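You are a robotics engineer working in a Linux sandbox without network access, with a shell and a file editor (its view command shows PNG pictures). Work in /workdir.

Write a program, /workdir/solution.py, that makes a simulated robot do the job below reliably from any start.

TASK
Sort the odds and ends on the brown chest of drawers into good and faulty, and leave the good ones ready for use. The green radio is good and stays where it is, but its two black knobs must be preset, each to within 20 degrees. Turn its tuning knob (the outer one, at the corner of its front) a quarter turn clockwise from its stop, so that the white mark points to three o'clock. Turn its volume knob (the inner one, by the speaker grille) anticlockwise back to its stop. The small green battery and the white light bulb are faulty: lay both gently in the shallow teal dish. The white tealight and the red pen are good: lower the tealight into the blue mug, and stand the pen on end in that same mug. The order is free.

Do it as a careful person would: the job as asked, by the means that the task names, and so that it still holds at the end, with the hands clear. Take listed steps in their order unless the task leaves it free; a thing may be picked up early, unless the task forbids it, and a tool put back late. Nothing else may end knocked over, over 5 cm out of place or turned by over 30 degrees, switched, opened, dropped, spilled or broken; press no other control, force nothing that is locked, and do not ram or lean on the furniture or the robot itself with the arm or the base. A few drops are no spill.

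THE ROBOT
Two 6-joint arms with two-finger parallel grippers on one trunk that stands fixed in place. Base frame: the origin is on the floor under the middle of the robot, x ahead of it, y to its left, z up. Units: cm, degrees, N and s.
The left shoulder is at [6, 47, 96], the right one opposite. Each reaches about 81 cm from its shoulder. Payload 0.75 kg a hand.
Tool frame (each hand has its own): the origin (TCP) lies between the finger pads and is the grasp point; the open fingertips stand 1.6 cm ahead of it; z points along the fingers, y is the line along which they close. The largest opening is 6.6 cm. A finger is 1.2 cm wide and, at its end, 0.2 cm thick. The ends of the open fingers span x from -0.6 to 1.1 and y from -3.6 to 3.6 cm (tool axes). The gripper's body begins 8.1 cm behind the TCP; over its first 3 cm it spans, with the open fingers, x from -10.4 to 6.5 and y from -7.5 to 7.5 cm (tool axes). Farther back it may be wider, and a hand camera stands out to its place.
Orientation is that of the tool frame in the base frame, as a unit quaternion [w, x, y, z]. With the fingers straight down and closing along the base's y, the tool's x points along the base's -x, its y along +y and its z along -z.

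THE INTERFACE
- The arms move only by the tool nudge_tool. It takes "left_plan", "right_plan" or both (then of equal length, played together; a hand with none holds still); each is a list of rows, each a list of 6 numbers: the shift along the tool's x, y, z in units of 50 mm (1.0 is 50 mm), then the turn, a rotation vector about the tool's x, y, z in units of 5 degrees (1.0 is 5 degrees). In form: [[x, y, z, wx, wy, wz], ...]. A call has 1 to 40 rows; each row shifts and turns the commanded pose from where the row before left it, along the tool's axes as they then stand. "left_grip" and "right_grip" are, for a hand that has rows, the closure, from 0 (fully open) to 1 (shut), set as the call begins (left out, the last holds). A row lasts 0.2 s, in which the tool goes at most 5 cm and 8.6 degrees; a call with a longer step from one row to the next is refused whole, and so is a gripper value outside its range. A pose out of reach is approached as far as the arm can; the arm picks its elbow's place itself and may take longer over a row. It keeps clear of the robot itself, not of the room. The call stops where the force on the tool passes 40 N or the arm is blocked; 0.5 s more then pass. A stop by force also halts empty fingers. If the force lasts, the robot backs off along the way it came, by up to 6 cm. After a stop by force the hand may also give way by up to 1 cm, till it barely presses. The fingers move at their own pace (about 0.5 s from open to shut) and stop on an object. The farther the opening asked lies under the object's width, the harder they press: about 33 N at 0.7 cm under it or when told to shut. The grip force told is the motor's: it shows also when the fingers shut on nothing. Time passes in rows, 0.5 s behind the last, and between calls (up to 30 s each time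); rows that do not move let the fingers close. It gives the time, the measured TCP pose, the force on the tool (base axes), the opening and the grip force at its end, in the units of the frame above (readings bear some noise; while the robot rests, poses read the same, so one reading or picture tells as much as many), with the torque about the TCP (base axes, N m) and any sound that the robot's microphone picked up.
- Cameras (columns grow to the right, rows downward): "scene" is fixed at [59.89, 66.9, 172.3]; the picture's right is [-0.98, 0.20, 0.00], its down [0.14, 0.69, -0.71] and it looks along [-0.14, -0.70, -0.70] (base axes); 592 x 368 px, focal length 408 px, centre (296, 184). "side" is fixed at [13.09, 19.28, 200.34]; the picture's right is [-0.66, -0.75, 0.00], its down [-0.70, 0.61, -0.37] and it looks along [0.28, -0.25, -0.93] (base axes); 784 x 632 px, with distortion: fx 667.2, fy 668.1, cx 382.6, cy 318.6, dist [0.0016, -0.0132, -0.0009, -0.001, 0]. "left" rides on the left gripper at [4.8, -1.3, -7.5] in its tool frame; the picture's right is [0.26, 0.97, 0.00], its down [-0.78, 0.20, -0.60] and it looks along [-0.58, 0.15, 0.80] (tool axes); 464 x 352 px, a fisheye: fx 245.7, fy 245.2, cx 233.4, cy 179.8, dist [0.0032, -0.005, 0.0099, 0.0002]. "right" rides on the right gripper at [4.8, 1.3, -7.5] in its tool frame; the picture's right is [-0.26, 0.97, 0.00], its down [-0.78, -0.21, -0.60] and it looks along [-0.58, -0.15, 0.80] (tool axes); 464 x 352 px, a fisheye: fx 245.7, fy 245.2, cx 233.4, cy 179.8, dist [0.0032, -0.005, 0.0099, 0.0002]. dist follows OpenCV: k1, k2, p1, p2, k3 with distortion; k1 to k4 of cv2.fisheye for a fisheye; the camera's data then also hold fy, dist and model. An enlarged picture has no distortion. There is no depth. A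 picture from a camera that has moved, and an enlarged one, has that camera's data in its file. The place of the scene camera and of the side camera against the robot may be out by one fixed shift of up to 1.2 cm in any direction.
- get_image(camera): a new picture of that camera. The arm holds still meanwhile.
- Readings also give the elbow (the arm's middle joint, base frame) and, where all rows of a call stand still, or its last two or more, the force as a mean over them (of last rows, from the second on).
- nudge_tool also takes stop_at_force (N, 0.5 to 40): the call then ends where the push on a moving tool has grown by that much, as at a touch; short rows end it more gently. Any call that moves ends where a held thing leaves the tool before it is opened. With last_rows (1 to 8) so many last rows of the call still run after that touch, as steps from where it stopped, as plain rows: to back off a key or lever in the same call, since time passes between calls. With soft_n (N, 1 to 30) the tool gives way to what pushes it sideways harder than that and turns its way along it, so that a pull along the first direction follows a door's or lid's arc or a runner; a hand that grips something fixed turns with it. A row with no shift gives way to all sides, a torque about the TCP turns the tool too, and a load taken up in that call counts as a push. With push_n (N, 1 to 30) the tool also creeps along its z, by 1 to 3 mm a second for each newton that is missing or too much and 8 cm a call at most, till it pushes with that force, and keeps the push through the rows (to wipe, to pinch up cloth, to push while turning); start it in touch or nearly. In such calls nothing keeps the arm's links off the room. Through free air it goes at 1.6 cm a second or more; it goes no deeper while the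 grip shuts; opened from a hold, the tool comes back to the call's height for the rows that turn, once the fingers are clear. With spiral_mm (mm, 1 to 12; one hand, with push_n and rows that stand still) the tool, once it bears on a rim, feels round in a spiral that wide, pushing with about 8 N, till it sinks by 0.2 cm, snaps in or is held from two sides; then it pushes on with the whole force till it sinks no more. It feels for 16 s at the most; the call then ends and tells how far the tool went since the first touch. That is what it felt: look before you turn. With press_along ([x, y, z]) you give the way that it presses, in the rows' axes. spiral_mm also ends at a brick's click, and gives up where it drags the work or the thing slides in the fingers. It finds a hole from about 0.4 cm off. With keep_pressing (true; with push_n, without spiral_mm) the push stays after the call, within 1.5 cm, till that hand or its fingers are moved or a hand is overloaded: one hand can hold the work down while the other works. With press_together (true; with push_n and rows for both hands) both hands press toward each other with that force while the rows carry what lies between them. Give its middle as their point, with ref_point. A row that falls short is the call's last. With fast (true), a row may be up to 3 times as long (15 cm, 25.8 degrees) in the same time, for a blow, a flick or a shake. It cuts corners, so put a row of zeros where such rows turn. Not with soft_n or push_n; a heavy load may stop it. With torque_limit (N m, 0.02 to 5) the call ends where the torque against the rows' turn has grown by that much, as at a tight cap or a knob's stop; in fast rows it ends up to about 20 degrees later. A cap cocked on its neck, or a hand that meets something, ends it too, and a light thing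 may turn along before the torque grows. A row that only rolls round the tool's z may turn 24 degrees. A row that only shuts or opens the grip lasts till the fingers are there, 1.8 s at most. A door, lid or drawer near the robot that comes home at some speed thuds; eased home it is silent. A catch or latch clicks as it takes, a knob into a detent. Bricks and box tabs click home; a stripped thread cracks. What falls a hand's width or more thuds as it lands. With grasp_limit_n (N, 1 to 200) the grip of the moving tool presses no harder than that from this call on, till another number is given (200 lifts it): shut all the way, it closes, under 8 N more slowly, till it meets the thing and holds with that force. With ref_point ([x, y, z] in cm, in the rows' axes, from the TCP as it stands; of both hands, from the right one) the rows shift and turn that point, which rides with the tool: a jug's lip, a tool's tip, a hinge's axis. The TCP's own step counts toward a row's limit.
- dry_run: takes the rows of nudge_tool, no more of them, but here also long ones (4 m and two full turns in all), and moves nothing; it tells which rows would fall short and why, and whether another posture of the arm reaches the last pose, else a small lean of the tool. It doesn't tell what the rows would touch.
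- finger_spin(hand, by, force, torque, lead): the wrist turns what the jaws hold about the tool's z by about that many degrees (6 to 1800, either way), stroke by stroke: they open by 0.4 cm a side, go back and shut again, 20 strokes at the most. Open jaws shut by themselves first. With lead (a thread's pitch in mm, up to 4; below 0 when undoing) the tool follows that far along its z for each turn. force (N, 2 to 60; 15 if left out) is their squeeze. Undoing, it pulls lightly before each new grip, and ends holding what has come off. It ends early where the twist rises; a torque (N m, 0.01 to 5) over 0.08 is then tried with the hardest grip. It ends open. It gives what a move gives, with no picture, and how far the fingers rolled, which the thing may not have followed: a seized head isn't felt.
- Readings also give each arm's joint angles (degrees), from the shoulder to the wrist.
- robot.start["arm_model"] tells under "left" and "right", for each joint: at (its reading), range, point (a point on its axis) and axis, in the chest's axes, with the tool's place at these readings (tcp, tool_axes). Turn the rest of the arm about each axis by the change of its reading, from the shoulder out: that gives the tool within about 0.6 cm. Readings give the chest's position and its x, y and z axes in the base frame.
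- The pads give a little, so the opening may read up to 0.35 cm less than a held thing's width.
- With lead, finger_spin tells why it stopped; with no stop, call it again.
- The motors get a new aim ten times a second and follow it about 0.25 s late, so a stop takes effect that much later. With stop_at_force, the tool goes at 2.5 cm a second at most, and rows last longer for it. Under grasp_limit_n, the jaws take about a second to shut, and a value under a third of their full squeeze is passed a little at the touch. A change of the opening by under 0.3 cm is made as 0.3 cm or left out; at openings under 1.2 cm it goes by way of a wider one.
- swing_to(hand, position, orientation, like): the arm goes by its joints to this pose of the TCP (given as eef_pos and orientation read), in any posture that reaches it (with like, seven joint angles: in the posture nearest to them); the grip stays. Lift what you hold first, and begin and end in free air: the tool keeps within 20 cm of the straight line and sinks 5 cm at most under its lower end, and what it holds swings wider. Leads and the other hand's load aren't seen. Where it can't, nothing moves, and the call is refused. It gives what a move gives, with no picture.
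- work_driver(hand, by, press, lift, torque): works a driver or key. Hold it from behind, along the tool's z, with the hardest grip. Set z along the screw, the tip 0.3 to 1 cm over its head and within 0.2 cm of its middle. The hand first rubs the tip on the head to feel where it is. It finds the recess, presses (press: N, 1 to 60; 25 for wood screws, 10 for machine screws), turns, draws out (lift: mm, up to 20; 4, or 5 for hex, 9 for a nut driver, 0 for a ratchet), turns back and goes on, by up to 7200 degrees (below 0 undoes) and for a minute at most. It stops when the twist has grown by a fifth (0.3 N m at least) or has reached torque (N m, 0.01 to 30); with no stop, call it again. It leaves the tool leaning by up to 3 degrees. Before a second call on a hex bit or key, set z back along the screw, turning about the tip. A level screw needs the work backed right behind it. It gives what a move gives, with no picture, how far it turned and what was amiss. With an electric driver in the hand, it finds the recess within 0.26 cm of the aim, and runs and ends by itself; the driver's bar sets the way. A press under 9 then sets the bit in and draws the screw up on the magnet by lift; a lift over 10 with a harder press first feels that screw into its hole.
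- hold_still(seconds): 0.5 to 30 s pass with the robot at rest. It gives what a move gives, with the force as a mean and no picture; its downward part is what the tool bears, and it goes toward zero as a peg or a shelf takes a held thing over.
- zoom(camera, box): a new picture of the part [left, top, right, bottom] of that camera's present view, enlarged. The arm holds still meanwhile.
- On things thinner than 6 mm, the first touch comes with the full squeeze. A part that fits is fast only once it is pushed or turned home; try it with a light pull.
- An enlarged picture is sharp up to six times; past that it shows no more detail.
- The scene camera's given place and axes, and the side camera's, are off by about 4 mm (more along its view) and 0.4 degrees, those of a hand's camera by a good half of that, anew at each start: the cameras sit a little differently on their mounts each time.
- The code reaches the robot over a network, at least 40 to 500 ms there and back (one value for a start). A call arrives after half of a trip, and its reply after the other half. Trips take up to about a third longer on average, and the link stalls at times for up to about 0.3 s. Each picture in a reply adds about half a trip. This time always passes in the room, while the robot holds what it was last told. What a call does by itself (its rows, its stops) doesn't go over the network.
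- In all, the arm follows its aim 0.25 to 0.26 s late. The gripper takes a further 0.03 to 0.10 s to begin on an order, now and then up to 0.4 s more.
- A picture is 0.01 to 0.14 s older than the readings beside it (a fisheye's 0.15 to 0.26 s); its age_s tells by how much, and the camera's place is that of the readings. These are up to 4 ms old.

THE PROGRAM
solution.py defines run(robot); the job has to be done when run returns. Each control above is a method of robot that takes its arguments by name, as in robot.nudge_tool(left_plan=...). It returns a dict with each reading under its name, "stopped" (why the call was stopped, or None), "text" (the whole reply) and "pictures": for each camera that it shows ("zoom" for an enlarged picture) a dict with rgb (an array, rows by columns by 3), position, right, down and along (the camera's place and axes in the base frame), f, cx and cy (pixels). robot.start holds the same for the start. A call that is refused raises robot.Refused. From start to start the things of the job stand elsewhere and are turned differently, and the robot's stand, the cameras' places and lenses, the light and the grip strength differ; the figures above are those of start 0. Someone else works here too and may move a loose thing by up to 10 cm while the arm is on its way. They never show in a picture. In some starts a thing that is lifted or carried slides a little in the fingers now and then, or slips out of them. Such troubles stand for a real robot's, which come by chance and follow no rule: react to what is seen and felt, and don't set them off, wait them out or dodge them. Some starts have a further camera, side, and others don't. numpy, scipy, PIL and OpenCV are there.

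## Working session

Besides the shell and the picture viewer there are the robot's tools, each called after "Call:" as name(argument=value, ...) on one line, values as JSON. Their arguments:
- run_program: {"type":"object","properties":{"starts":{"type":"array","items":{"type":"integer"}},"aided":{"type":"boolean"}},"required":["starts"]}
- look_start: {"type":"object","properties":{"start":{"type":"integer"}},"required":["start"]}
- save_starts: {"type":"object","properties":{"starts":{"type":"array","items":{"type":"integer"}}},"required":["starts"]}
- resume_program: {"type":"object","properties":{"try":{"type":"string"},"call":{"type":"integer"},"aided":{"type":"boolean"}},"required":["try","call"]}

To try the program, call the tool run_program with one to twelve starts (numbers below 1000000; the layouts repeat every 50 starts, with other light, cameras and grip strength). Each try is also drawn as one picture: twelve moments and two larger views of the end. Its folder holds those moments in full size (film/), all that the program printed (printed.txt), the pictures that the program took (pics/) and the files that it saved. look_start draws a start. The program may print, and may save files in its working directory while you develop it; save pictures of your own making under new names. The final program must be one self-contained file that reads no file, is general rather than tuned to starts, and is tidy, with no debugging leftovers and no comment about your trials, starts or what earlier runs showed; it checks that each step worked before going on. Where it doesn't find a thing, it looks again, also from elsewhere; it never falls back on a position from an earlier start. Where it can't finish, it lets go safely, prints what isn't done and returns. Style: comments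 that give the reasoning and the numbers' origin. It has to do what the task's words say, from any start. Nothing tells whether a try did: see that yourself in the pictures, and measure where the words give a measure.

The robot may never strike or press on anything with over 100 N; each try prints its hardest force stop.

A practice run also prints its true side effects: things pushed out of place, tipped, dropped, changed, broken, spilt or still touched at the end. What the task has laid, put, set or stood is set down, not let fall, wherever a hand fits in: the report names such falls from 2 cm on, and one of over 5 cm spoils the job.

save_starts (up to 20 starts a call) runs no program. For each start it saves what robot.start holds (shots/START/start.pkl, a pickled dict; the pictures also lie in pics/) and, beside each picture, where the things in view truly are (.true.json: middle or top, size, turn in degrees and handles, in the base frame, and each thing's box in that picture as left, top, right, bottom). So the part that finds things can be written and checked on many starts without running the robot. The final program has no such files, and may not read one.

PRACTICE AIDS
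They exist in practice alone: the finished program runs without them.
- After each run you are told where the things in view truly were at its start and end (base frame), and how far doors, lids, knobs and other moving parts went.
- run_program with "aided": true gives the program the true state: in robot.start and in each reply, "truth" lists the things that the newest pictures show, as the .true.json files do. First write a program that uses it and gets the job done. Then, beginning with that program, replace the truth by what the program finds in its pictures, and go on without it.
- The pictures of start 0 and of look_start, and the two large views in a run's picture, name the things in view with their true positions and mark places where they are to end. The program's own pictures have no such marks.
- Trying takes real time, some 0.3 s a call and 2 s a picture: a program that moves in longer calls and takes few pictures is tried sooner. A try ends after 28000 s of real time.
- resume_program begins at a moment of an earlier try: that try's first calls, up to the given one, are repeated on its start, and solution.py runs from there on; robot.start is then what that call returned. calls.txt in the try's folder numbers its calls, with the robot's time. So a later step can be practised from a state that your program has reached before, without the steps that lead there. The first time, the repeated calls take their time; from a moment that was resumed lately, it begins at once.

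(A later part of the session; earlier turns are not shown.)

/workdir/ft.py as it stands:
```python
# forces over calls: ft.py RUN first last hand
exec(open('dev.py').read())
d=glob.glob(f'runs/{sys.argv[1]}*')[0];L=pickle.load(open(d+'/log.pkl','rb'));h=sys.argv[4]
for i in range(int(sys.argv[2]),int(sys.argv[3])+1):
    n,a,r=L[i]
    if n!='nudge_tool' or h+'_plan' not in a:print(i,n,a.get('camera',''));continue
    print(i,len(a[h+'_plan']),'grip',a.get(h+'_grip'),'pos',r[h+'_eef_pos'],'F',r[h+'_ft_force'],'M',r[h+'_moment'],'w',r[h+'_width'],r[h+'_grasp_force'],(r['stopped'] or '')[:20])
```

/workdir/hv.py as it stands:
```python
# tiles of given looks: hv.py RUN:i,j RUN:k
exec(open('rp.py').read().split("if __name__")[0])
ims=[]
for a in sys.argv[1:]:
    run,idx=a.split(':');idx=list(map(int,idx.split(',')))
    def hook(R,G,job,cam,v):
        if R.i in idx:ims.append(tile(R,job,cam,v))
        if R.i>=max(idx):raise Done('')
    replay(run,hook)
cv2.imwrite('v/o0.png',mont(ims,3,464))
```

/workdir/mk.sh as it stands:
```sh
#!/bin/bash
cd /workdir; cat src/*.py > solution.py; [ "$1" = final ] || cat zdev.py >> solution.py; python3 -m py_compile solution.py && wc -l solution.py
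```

Call:
run_program(starts=[403,404,405,413,414], aided=true)

```text
start 403: the program ran to its end; ended at 524 s after 217 calls; force stops 0; side effects: none; picture: runs/020_start403/film.png
truly, at the start (base frame, cm): radio tuning knob middle [53.1, -7.9, 91.6], turned to 0.0 degrees (shut 0.0, open 270.0); radio volume knob middle [53.1, -3.2, 91.6], turned to 90.0 degrees (shut 0.0, open 270.0); aa battery middle [40.8, -11.0, 86.7], turned 136.0 degrees; teal dish middle [59.1, -26.4, 87.6], turned -15.0 degrees; light bulb middle [36.8, -35.2, 88.9], turned 96.0 degrees; tealight middle [39.2, -2.7, 86.8], turned 77.0 degrees; mug middle [46.7, 17.3, 90.7], turned -83.0 degrees; pen middle [37.2, 10.2, 86.5], turned -111.0 degrees; mug top [46.5, 19.1, 86.7], turned -83.0 degrees; coaster middle [36.0, 31.0, 86.3], turned 0.0 degrees; radio middle [58.2, 2.0, 95.6], turned -90.0 degrees; radio cord middle [66.9, -13.0, 90.1]; radio plug middle [67.0, -13.0, 88.1], turned 0.0 degrees
truly, at the end (base frame, cm): radio tuning knob middle [53.0, -7.9, 91.6], turned to 90.1 degrees (shut 0.0, open 270.0); radio volume knob middle [53.0, -3.2, 91.6], turned to 0.4 degrees (shut 0.0, open 270.0); aa battery middle [56.7, -28.5, 87.3], turned -30.0 degrees; teal dish middle [59.1, -26.4, 87.6], turned -15.0 degrees; light bulb middle [59.9, -26.1, 89.5], turned 119.0 degrees; tealight middle [46.0, 19.4, 87.5], turned 117.0 degrees; mug middle [46.8, 17.4, 90.7], turned -82.0 degrees; pen middle [47.0, 16.7, 93.6], turned -124.0 degrees; mug top [46.6, 19.1, 86.7], turned -82.0 degrees; coaster middle [36.0, 31.0, 86.3], turned 0.0 degrees; teaspoon middle [40.0, -58.0, 80.7], turned 10.0 degrees
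truly, parts that move: radio tuning knob turns from 0 (shut) to 270 (open) degrees: 0 at the start, 0 to 91 on the way, 90.1 at the end; radio volume knob turns from 0 (shut) to 270 (open) degrees: 90 at the start, 0.4 to 91.2 on the way, 0.4 at the end; top chest drawer slides from 0 (shut) to 333 (open) mm: 0 at the start, 0 to 0 on the way, 0 at the end; dial turns from 0 (shut) to 355 (open) degrees: 0 at the start, 0 to 0 on the way, 0 at the end
Trouble: the mug or the tealight has moved.
All done.
 218 calls, cpu 26

start 404: the program ran to its end; ended at 506 s after 218 calls; force stops 1, the hardest at 40 N; side effects: none; picture: runs/020_start404/film.png
truly, at the start (base frame, cm): radio tuning knob middle [58.1, -7.9, 91.6], turned to 0.0 degrees (shut 0.0, open 270.0); radio volume knob middle [58.1, -3.2, 91.6], turned to 90.0 degrees (shut 0.0, open 270.0); aa battery middle [53.7, -12.2, 86.7], turned -144.0 degrees; teal dish middle [60.0, -28.6, 87.6], turned 104.0 degrees; light bulb middle [39.9, -32.5, 88.9], turned 163.0 degrees; tealight middle [39.6, -10.1, 86.8], turned -148.0 degrees; mug middle [58.0, 20.9, 90.7], turned -176.0 degrees; pen middle [44.9, 16.9, 86.5], turned 41.0 degrees; mug top [59.8, 21.0, 86.7], turned -176.0 degrees; coaster middle [41.0, 31.0, 86.3], turned 0.0 degrees; radio middle [63.2, 2.0, 95.6], turned -90.0 degrees
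truly, at the end (base frame, cm): radio tuning knob middle [58.3, -7.8, 91.6], turned to 90.1 degrees (shut 0.0, open 270.0); radio volume knob middle [58.3, -3.1, 91.6], turned to 0.0 degrees (shut 0.0, open 270.0); aa battery middle [59.6, -31.8, 87.3], turned 164.0 degrees; teal dish middle [60.0, -28.6, 87.6], turned 104.0 degrees; light bulb middle [60.6, -28.1, 89.5], turned 133.0 degrees; tealight middle [60.4, 20.1, 87.5], turned -157.0 degrees; mug middle [58.0, 20.9, 90.7], turned -176.0 degrees; pen middle [57.9, 22.8, 93.7], turned -28.0 degrees; mug top [59.8, 21.0, 86.7], turned -176.0 degrees; coaster middle [41.0, 31.0, 86.3], turned 0.0 degrees; teaspoon middle [45.0, -58.0, 80.7], turned 10.0 degrees
truly, parts that move: radio tuning knob turns from 0 (shut) to 270 (open) degrees: 0 at the start, 0 to 91 on the way, 90.1 at the end; radio volume knob turns from 0 (shut) to 270 (open) degrees: 90 at the start, 0 to 108.9 on the way, 0 at the end; top chest drawer slides from 0 (shut) to 333 (open) mm: 0 at the start, 0 to 0 on the way, 0 at the end; second chest drawer slides from 0 (shut) to 333 (open) mm: 0 at the start, 0 to 0 on the way, 0 at the end; dial turns from 0 (shut) to 355 (open) degrees: 0 at the start, 0 to 0 on the way, 0 at the end
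Trouble: the tealight isn't where it was.
Trouble: the right arm was stopped: stopped in row 5 (right hand): the force on the tool passed its limit at 40 N (the readings are from after the stop); the commanded pose is now the measured one.
All done.
 219 calls, cpu 24

start 405: the program ran to its end; ended at 443 s after 199 calls; force stops 0; side effects: none; picture: runs/020_start405/film.png
truly, at the start (base frame, cm): radio tuning knob middle [53.1, -7.9, 91.6], turned to 0.0 degrees (shut 0.0, open 270.0); radio volume knob middle [53.1, -3.2, 91.6], turned to 90.0 degrees (shut 0.0, open 270.0); aa battery middle [45.3, -10.7, 86.7], turned -39.0 degrees; teal dish middle [56.7, -29.8, 87.6], turned -63.0 degrees; light bulb middle [36.1, -35.0, 88.9], turned 83.0 degrees; tealight middle [41.2, 6.7, 86.8], turned 44.0 degrees; mug middle [49.8, 24.8, 90.7], turned 88.0 degrees; pen middle [39.0, 15.2, 86.5], turned 0.0 degrees; mug top [49.7, 23.0, 86.7], turned 88.0 degrees; radio middle [58.2, 2.0, 95.6], turned -90.0 degrees; coaster middle [36.0, 31.0, 86.3], turned 0.0 degrees; top chest drawer middle [42.9, -2.0, 73.2], slid to 0.0 (shut 0.0, open 33.3)
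truly, at the end (base frame, cm): radio tuning knob middle [52.9, -7.8, 91.6], turned to 90.0 degrees (shut 0.0, open 270.0); radio volume knob middle [52.9, -3.2, 91.6], turned to 0.0 degrees (shut 0.0, open 270.0); aa battery middle [58.3, -26.2, 87.3], turned -30.0 degrees; teal dish middle [56.7, -29.8, 87.6], turned -63.0 degrees; light bulb middle [56.7, -29.6, 89.5], turned -61.0 degrees; tealight middle [50.8, 22.5, 87.5], turned 44.0 degrees; mug middle [49.8, 24.8, 90.7], turned 88.0 degrees; pen middle [48.0, 25.0, 93.7], turned -44.0 degrees; mug top [49.7, 23.0, 86.7], turned 88.0 degrees; coaster middle [36.0, 31.0, 86.3], turned 0.0 degrees; teaspoon middle [40.0, -58.0, 80.7], turned 10.0 degrees
truly, parts that move: radio tuning knob turns from 0 (shut) to 270 (open) degrees: 0 at the start, 0 to 90 on the way, 90 at the end; radio volume knob turns from 0 (shut) to 270 (open) degrees: 90 at the start, 0 to 94.9 on the way, 0 at the end; top chest drawer slides from 0 (shut) to 333 (open) mm: 0 at the start, 0 to 0 on the way, 0 at the end; dial turns from 0 (shut) to 355 (open) degrees: 0 at the start, 0 to 0 on the way, 0 at the end; second chest drawer slides from 0 (shut) to 333 (open) mm: 0 at the start, 0 to 0 on the way, 0 at the end
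All done.
 200 calls, cpu 22

start 413: the program ran to its end; ended at 469 s after 194 calls; force stops 0; side effects: none; picture: runs/020_start413/film.png
truly, at the start (base frame, cm): radio tuning knob middle [53.1, -7.9, 91.6], turned to 0.0 degrees (shut 0.0, open 270.0); radio volume knob middle [53.1, -3.2, 91.6], turned to 90.0 degrees (shut 0.0, open 270.0); aa battery middle [36.9, -22.4, 86.7], turned 71.0 degrees; teal dish middle [57.7, -30.4, 87.6], turned 137.0 degrees; light bulb middle [32.0, -35.8, 88.9], turned -12.0 degrees; tealight middle [33.3, 2.6, 86.8], turned -82.0 degrees; mug middle [39.2, 15.8, 90.7], turned 5.0 degrees; pen middle [44.6, 4.2, 86.5], turned -130.0 degrees; mug top [37.4, 15.6, 86.7], turned 5.0 degrees; coaster middle [36.0, 31.0, 86.3], turned 0.0 degrees; radio middle [58.2, 2.0, 95.6], turned -90.0 degrees; radio cord middle [66.9, -13.0, 90.1]
truly, at the end (base frame, cm): radio tuning knob middle [53.1, -7.9, 91.6], turned to 89.9 degrees (shut 0.0, open 270.0); radio volume knob middle [53.1, -3.2, 91.6], turned to 0.0 degrees (shut 0.0, open 270.0); aa battery middle [56.2, -27.1, 87.3], turned 15.0 degrees; teal dish middle [57.7, -30.4, 87.6], turned 137.0 degrees; light bulb middle [57.5, -31.2, 89.5], turned -1.0 degrees; tealight middle [37.0, 15.5, 87.5], turned -82.0 degrees; mug middle [39.2, 15.8, 90.7], turned 6.0 degrees; pen middle [39.7, 13.8, 93.8], turned -40.0 degrees; coaster middle [36.0, 31.0, 86.3], turned 0.0 degrees; teaspoon middle [40.0, -58.0, 80.7], turned 10.0 degrees
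truly, parts that move: radio tuning knob turns from 0 (shut) to 270 (open) degrees: 0 at the start, 0 to 89.9 on the way, 89.9 at the end; radio volume knob turns from 0 (shut) to 270 (open) degrees: 90 at the start, -0 to 90.6 on the way, 0 at the end; top chest drawer slides from 0 (shut) to 333 (open) mm: 0 at the start, 0 to 0 on the way, 0 at the end; dial turns from 0 (shut) to 355 (open) degrees: 0 at the start, 0 to 0 on the way, 0 at the end; second chest drawer slides from 0 (shut) to 333 (open) mm: 0 at the start, 0 to 0 on the way, 0 at the end
All done.
 195 calls, cpu 22

start 414: the program ran to its end; ended at 511 s after 228 calls; force stops 0; side effects: none; picture: runs/020_start414/film.png
truly, at the start (base frame, cm): radio tuning knob middle [58.1, -12.9, 91.6], turned to 0.0 degrees (shut 0.0, open 270.0); radio volume knob middle [58.1, -8.2, 91.6], turned to 90.0 degrees (shut 0.0, open 270.0); aa battery middle [46.6, -9.7, 86.7], turned -100.0 degrees; teal dish middle [66.3, -34.5, 87.6], turned 138.0 degrees; light bulb middle [47.6, -30.8, 88.9], turned -70.0 degrees; tealight middle [35.0, 0.8, 86.8], turned 173.0 degrees; mug middle [56.4, 27.4, 90.7], turned 62.0 degrees; pen middle [40.4, 11.5, 86.5], turned 62.0 degrees; mug top [55.6, 25.8, 86.7], turned 62.0 degrees; coaster middle [41.0, 26.0, 86.3], turned 0.0 degrees; radio middle [63.2, -3.0, 95.6], turned -90.0 degrees
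truly, at the end (base frame, cm): radio tuning knob middle [58.4, -12.9, 91.6], turned to 90.0 degrees (shut 0.0, open 270.0); radio volume knob middle [58.3, -8.2, 91.6], turned to 0.5 degrees (shut 0.0, open 270.0); aa battery middle [65.1, -37.4, 87.3], turned 153.0 degrees; teal dish middle [66.3, -34.5, 87.6], turned 138.0 degrees; light bulb middle [66.5, -33.8, 89.5], turned -2.0 degrees; tealight middle [54.9, 26.5, 87.5], turned -155.0 degrees; mug middle [56.4, 27.4, 90.7], turned 62.0 degrees; pen middle [55.3, 26.7, 92.5], turned -90.0 degrees; mug top [55.6, 25.8, 86.7], turned 62.0 degrees; coaster middle [41.0, 26.0, 86.3], turned 0.0 degrees; teaspoon middle [45.0, -63.0, 80.7], turned 10.0 degrees
truly, parts that move: radio tuning knob turns from 0 (shut) to 270 (open) degrees: 0 at the start, 0 to 90 on the way, 90 at the end; radio volume knob turns from 0 (shut) to 270 (open) degrees: 90 at the start, 0.5 to 91.7 on the way, 0.5 at the end; top chest drawer slides from 0 (shut) to 333 (open) mm: 0 at the start, 0 to 0 on the way, 0 at the end; second chest drawer slides from 0 (shut) to 333 (open) mm: 0 at the start, 0 to 0 on the way, 0 at the end; dial turns from 0 (shut) to 355 (open) degrees: 0 at the start, 0 to 0 on the way, 0 at the end
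Trouble: the pen slipped out of the hand.
All done.
 229 calls, cpu 31
```

```bash
cd /workdir && python3 mv.py 020_start403 020_start404 020_start414; grep -v '^# area' runs/020_start404/debug.txt | cut -c1-100 | tail -22;  grep -v '^# area' runs/020_start414/debug.txt | tail -12
```

```text
runs/020_start403
  24-25 aa battery [ 40.8 -11.   86.7]+[0.3 0.4 0. ] tilt 33 hand [ 40. -10.  88.]
  40-41 aa battery [ 56.7 -28.5  87.7]+[ 0.   0.  -0.4] tilt 39 hand [ 57. -29.  89.]
  112-113 tealight [46.4 19.3 94.2]+[-0.4  0.1 -6.7] tilt 0 hand [47. 19. 95.]
  207-208 pen [48.5 17.5 94.1]+[-1.5 -0.8 -0.5] tilt 74 hand [49. 17. 98.]
runs/020_start404
  42-43 aa battery [ 59.7 -31.4  87.5]+[-0.1 -0.5 -0.2] tilt 39 hand [ 59. -31.  89.]
  72-73 tealight [ 39.6 -10.1  86.8]+[9.3 1.9 0. ] tilt 0 hand [37. -7. 95.]
  104-105 tealight [60.4 20.1 94. ]+[ 0.   0.  -6.5] tilt 0 hand [60. 20. 96.]
  119 [] stopped in row 5 (right hand): the force on the tool passed its limit at 40 N (the readings are from after the stop); the commanded pose is now the measured one
runs/020_start414
  44-45 aa battery [ 65.2 -37.4  87.7]+[-0.1  0.  -0.4] tilt 11 hand [ 64. -37.  88.]
  99-100 tealight [55.6 25.6 93.9]+[-0.7  0.9 -6.3] tilt 0 hand [56. 25. 95.]
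  179 [] stopped in row 12 (left hand): the held thing left the tool; the commanded pose is now the measured one
  218-219 pen [57.1 23.6 93.7]+[-1.8  3.1 -1.2] tilt 67 hand [57. 24. 97.]
#76 seen_in_mug ['tealight']
#82 pick ['tealight']
#93 set_down ['left', 'mug']
#105 release ['left', 'mug']
#107 seen_in_mug ['tealight']
#109 preset_knobs []
#111 stroke ['tuning', 52.0]
Trouble: the right arm was stopped: stopped in row 5 (right hand): the force on the tool passed its 
#120 recover []
#122 preset_knobs []
#124 stroke ['tuning', 52.0]
#137 stroke ['tuning', 38.18069534353532]
#151 stroke ['volume', -52.0]
#165 stroke ['volume', -52.0]
#179 transfer ['pen']
#179 pick ['pen']
#195 set_down ['left', 'mug']
#209 release ['left', 'mug']
#211 seen_in_mug ['pen']
#213 transfer ['battery']
#216 transfer ['bulb']
All done.
#178 set_down ['left', 'mug']
Trouble: the pen slipped out of the hand.
#180 recover []
#183 transfer ['pen']
#183 seen_in_mug ['pen']
#191 pick ['pen']
#206 set_down ['left', 'mug']
#219 release ['left', 'mug']
#221 seen_in_mug ['pen']
#223 transfer ['battery']
#226 transfer ['bulb']
All done.
```

```bash
cd /workdir && python3 ft.py 020_start404 111 122 right; python3 ft.py 020_start414 166 182 left; cat sl.py; python3 sl.py 020_start414 pen 172 184 left; python3 hv.py 020_start404:113,116,118,123 020_start414:178,190 >/dev/null
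```

```text
111 nudge_tool 
112 39 grip 0.40909090909090906 pos [52.52, -4.88, 95.94] F [-2.3, -2.7, 3.0] M [-0.17, 0.14, -0.42] w 3.9 0.0 
113 get_image right
114 9 grip None pos [55.02, -5.71, 94.73] F [-5.1, -4.4, 3.8] M [-0.12, 0.16, -0.42] w 3.9 0.0 
115 4 grip None pos [55.55, -6.39, 94.11] F [-9.0, -14.2, 1.8] M [0.16, -0.11, 0.39] w 3.9 0.0 
116 get_image right
117 4 grip None pos [56.37, -6.76, 93.87] F [-10.8, -13.9, 1.7] M [-0.23, -0.03, -0.37] w 3.9 0.1 
118 2 grip None pos [56.37, -6.79, 93.48] F [-3.8, -4.1, 3.0] M [-0.06, 0.0, -0.12] w 3.9 0.0 
119 5 grip None pos [57.4, -7.24, 92.63] F [-5.8, -8.8, 0.2] M [0.18, -0.07, 0.47] w 3.88 0.1 stopped in row 5 (ri
120 3 grip 0.23030303030303023 pos [57.41, -7.38, 92.61] F [5.1, 7.5, 1.2] M [-0.15, 0.07, -0.25] w 5.08 0.1 
121 6 grip None pos [54.86, -6.45, 94.85] F [19.2, 25.4, -3.1] M [0.11, -0.11, 0.43] w 5.08 0.1 
122 9 grip 0.0 pos [50.48, -4.89, 98.16] F [14.0, 24.5, -1.4] M [-0.13, -0.11, -0.28] w 6.58 0.1 
166 3 grip None pos [37.38, 7.0, 88.62] F [2.4, -3.4, 4.9] M [0.36, 0.07, 0.1] w 2.94 0.1 
167 get_image left
168 4 grip None pos [37.61, 7.56, 87.51] F [14.1, -26.6, -1.4] M [0.24, 0.17, 0.07] w 2.94 0.1 
169 2 grip None pos [37.63, 7.66, 87.73] F [-1.5, 3.2, -8.6] M [-0.28, -0.18, -0.14] w 2.94 0.0 
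170 5 grip None pos [37.76, 7.82, 87.13] F [4.6, -9.8, 9.8] M [0.35, 0.32, 0.2] w 2.96 0.9 
171 1 grip None pos [37.76, 7.82, 87.15] F [9.7, -17.8, 3.2] M [0.36, 0.05, 0.04] w 2.96 0.2 
172 3 grip 0.7575757575757576 pos [37.73, 7.83, 87.15] F [8.2, -16.8, 2.4] M [0.38, 0.05, 0.1] w 1.59 0.8 
173 3 grip None pos [37.72, 7.83, 87.13] F [-4.8, 4.4, 6.1] M [-0.07, -0.17, -0.11] w 1.59 0.7 
174 1 grip None pos [37.72, 7.84, 87.13] F [2.0, -3.8, -2.1] M [0.1, -0.1, 0.02] w 1.56 0.0 
175 3 grip 1.0 pos [37.73, 7.83, 87.15] F [1.3, -3.2, 0.1] M [0.08, -0.12, -0.02] w 1.09 33.0 
176 3 grip 1.0 pos [37.73, 7.83, 87.17] F [0.4, -3.4, 0.0] M [0.07, -0.09, 0.0] w 1.09 33.0 
177 7 grip None pos [37.79, 7.84, 89.61] F [-1.1, 1.5, -8.6] M [-0.32, -0.19, -0.12] w 1.09 33.4 
178 get_image left
179 32 grip None pos [38.11, 15.09, 89.4] F [-2.8, 4.3, -1.6] M [-0.33, -0.18, -0.11] w 0.0 25.5 stopped in row 12 (l
180 3 grip 1.0 pos [38.11, 15.09, 89.4] F [-2.1, 3.4, -1.0] M [-0.31, -0.13, -0.12] w 0.0 26.1 
181 3 grip 0.8181818181818181 pos [38.09, 15.11, 89.45] F [-9.9, 13.3, -2.5] M [-0.31, -0.16, -0.11] w 1.2 0.1 
182 5 grip None pos [37.6, 13.59, 92.22] F [-11.7, 19.9, -2.6] M [-0.24, -0.2, -0.12] w 1.2 0.1 
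# held thing in the tool frame (truth): sl.py RUN name first last hand
exec(open('dev.py').read())
d=glob.glob(f'runs/{sys.argv[1]}*')[0];L=pickle.load(open(d+'/log.pkl','rb'));h=sys.argv[5]
for i in range(int(sys.argv[3]),int(sys.argv[4])+1):
    n,a,r=L[i]
    if isinstance(r,str):continue
    if h+'_eef_pos' in r:P=read_pose(r,h)
    for t in r.get('truth',[]):
        if t['name']==sys.argv[2]:
            print(i,n,r.get('time_s'),t['centre'],'tool',apply(invert(P),t['centre']).round(2),{k:v for k,v in t.items() if k in('tilt','turn','yaw')},r.get(h+'_width'),r.get(h+'_grasp_force'))
172 nudge_tool 385.8 [40.4, 11.5, 86.5] tool [3.87 0.68 2.36] {'yaw': 62.0, 'tilt': 0} 1.59 0.8
173 nudge_tool 387.1 [40.4, 11.5, 86.5] tool [3.88 0.66 2.35] {'yaw': 62.0, 'tilt': 0} 1.59 0.7
174 nudge_tool 388.0 [40.4, 11.5, 86.5] tool [3.88 0.68 2.34] {'yaw': 62.0, 'tilt': 0} 1.56 0.0
175 nudge_tool 389.5 [40.3, 11.6, 86.5] tool [3.91 0.53 2.38] {'yaw': 61.0, 'tilt': 0} 1.09 33.0
176 nudge_tool 390.7 [40.3, 11.6, 86.5] tool [3.91 0.53 2.4 ] {'yaw': 61.0, 'tilt': 0} 1.09 33.0
177 nudge_tool 392.8 [40.4, 11.6, 88.9] tool [3.9  0.56 2.44] {'yaw': 61.0, 'tilt': 0} 1.09 33.4
178 get_image None [40.4, 11.6, 89.0] tool [3.94 0.56 2.35] {'yaw': 61.0, 'tilt': 0} None None
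179 nudge_tool 396.9 [39.4, 17.0, 86.8] tool [0.16 0.91 3.35] {'yaw': 90.0, 'tilt': 3} 0.0 25.5
180 nudge_tool 398.2 [39.4, 17.0, 86.8] tool [0.15 0.9  3.35] {'yaw': 90.0, 'tilt': 3} 0.0 26.1
181 nudge_tool 399.7 [39.4, 17.0, 86.8] tool [0.1  0.91 3.39] {'yaw': 90.0, 'tilt': 3} 1.2 0.1
182 nudge_tool 401.4 [39.4, 17.0, 86.8] tool [0.16 0.95 6.58] {'yaw': 90.0, 'tilt': 3} 1.2 0.1
183 nudge_tool 405.0 [39.4, 17.0, 86.8] tool [ -6.85 -16.53  14.17] {'yaw': 90.0, 'tilt': 3} 6.6 0.1
184 get_image None [39.4, 17.0, 86.8] tool [ -6.85 -16.53  14.17] {'yaw': 90.0, 'tilt': 3} None NoneTraceback (most recent call last):
  File "/workdir/hv.py", line 10, in <module>
    cv2.imwrite('v/o0.png',mont(ims,3,464))
                           ~~~~^^^^^^^^^^^
  File "/workdir/mont.py", line 5, in mont
    H=max(i.shape[0] for i in ims);W=max(i.shape[1] for i in ims)
ValueError: max() iterable argument is empty
```

View /workdir/v/o0.png

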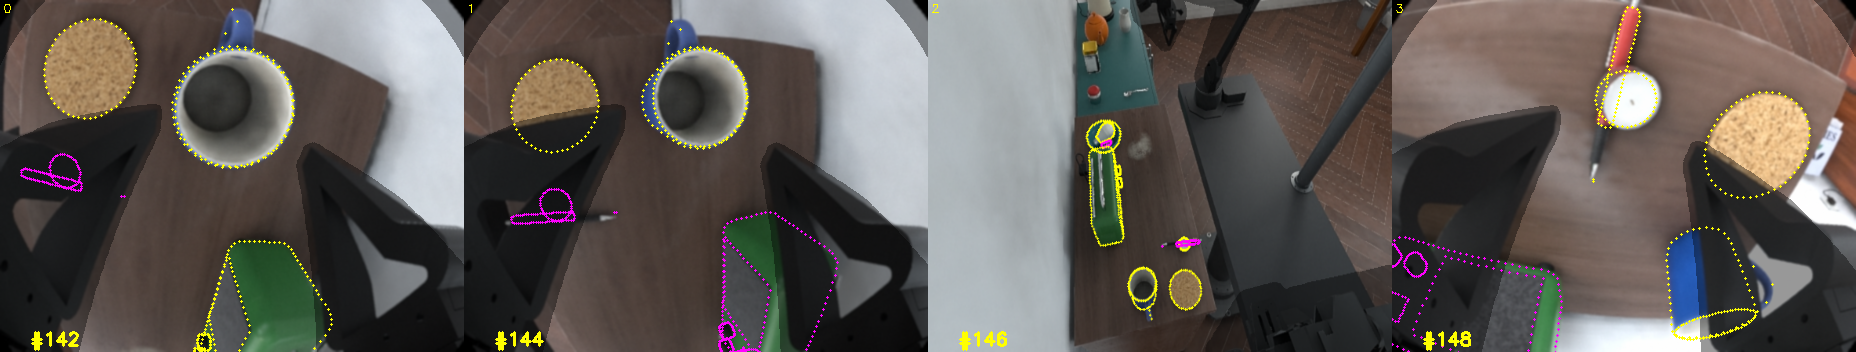

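```bash
cd /workdir && ./mk.sh; cat >> solution.py <<'E'
ORDER = ("battery", "bulb")
def plan_placing(*a, **k): return None
E
```

```text
1821 solution.py
```

Call:
run_program(starts=[415], aided=true)

```text
start 415: the program ran to its end; ended at 201 s after 152 calls; force stops 0; side effects: none; picture: runs/021_start415/film.png
truly, at the start (base frame, cm): radio tuning knob middle [53.1, -7.9, 91.6], turned to 0.0 degrees (shut 0.0, open 270.0); radio volume knob middle [53.1, -3.2, 91.6], turned to 90.0 degrees (shut 0.0, open 270.0); aa battery middle [47.7, -7.8, 86.7], turned -67.0 degrees; teal dish middle [47.8, -33.6, 87.6], turned 86.0 degrees; light bulb middle [32.6, -36.1, 88.9], turned -76.0 degrees; tealight middle [34.7, 18.3, 86.8], turned -153.0 degrees; mug middle [51.1, 27.6, 90.7], turned -111.0 degrees; pen middle [48.3, 9.4, 86.5], turned 123.0 degrees; mug top [51.7, 29.3, 86.7], turned -111.0 degrees; coaster middle [36.0, 31.0, 86.3], turned 0.0 degrees; radio middle [58.2, 2.0, 95.6], turned -90.0 degrees
truly, at the end (base frame, cm): radio tuning knob middle [53.1, -7.9, 91.6], turned to 0.0 degrees (shut 0.0, open 270.0); radio volume knob middle [53.1, -3.2, 91.6], turned to 90.0 degrees (shut 0.0, open 270.0); aa battery middle [47.9, -7.0, 86.7], turned -68.0 degrees; teal dish middle [47.8, -33.6, 87.6], turned 86.0 degrees; light bulb middle [32.5, -34.2, 88.9], turned -76.0 degrees; tealight middle [34.7, 18.3, 86.8], turned -153.0 degrees; mug middle [51.1, 27.6, 90.7], turned -111.0 degrees; pen middle [48.3, 9.4, 86.5], turned 123.0 degrees; mug top [51.7, 29.3, 86.7], turned -111.0 degrees; coaster middle [36.0, 31.0, 86.3], turned 0.0 degrees; teaspoon middle [40.0, -58.0, 80.7], turned 10.0 degrees
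truly, parts that move: radio tuning knob turns from 0 (shut) to 270 (open) degrees: 0 at the start, 0 to 0 on the way, 0 at the end; radio volume knob turns from 0 (shut) to 270 (open) degrees: 90 at the start, 90 to 90 on the way, 90 at the end; top chest drawer slides from 0 (shut) to 333 (open) mm: 0 at the start, 0 to 0 on the way, 0 at the end; dial turns from 0 (shut) to 355 (open) degrees: 0 at the start, 0 to 0 on the way, 0 at the end; second chest drawer slides from 0 (shut) to 333 (open) mm: 0 at the start, 0 to 0 on the way, 0 at the end
attery.
Trouble: there is no place for the battery.
Trouble: there is no place for the battery.
Trouble: there is no place for the battery.
Trouble: there is no place for the battery.
Trouble: there is no place for the bulb.
Trouble: there is no place for the bulb.
Trouble: there is no place for the bulb.
Trouble: there is no place for the bulb.
Trouble: there is no place for the bulb.
Trouble: there is no place for the bulb.
Trouble: there is no place for the bulb.
Trouble: there is no place for the bulb.
Trouble: there is no place for the bulb.
Trouble: there is no place for the bulb.
Trouble: there is no place for the bulb.
Trouble: there is no place for the bulb.
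Not done: battery, bulb
 153 calls, cpu 17
```

```bash
cd /workdir && ./mk.sh final && cp -r src src_v11 && cp solution.py final_v11.py && grep -n -i -E "truth|open\(|pickle|import " solution.py
```

```text
1773 solution.py
11:from collections import namedtuple
12:from functools import lru_cache
13:from itertools import product
15:import cv2
16:import numpy as np
```

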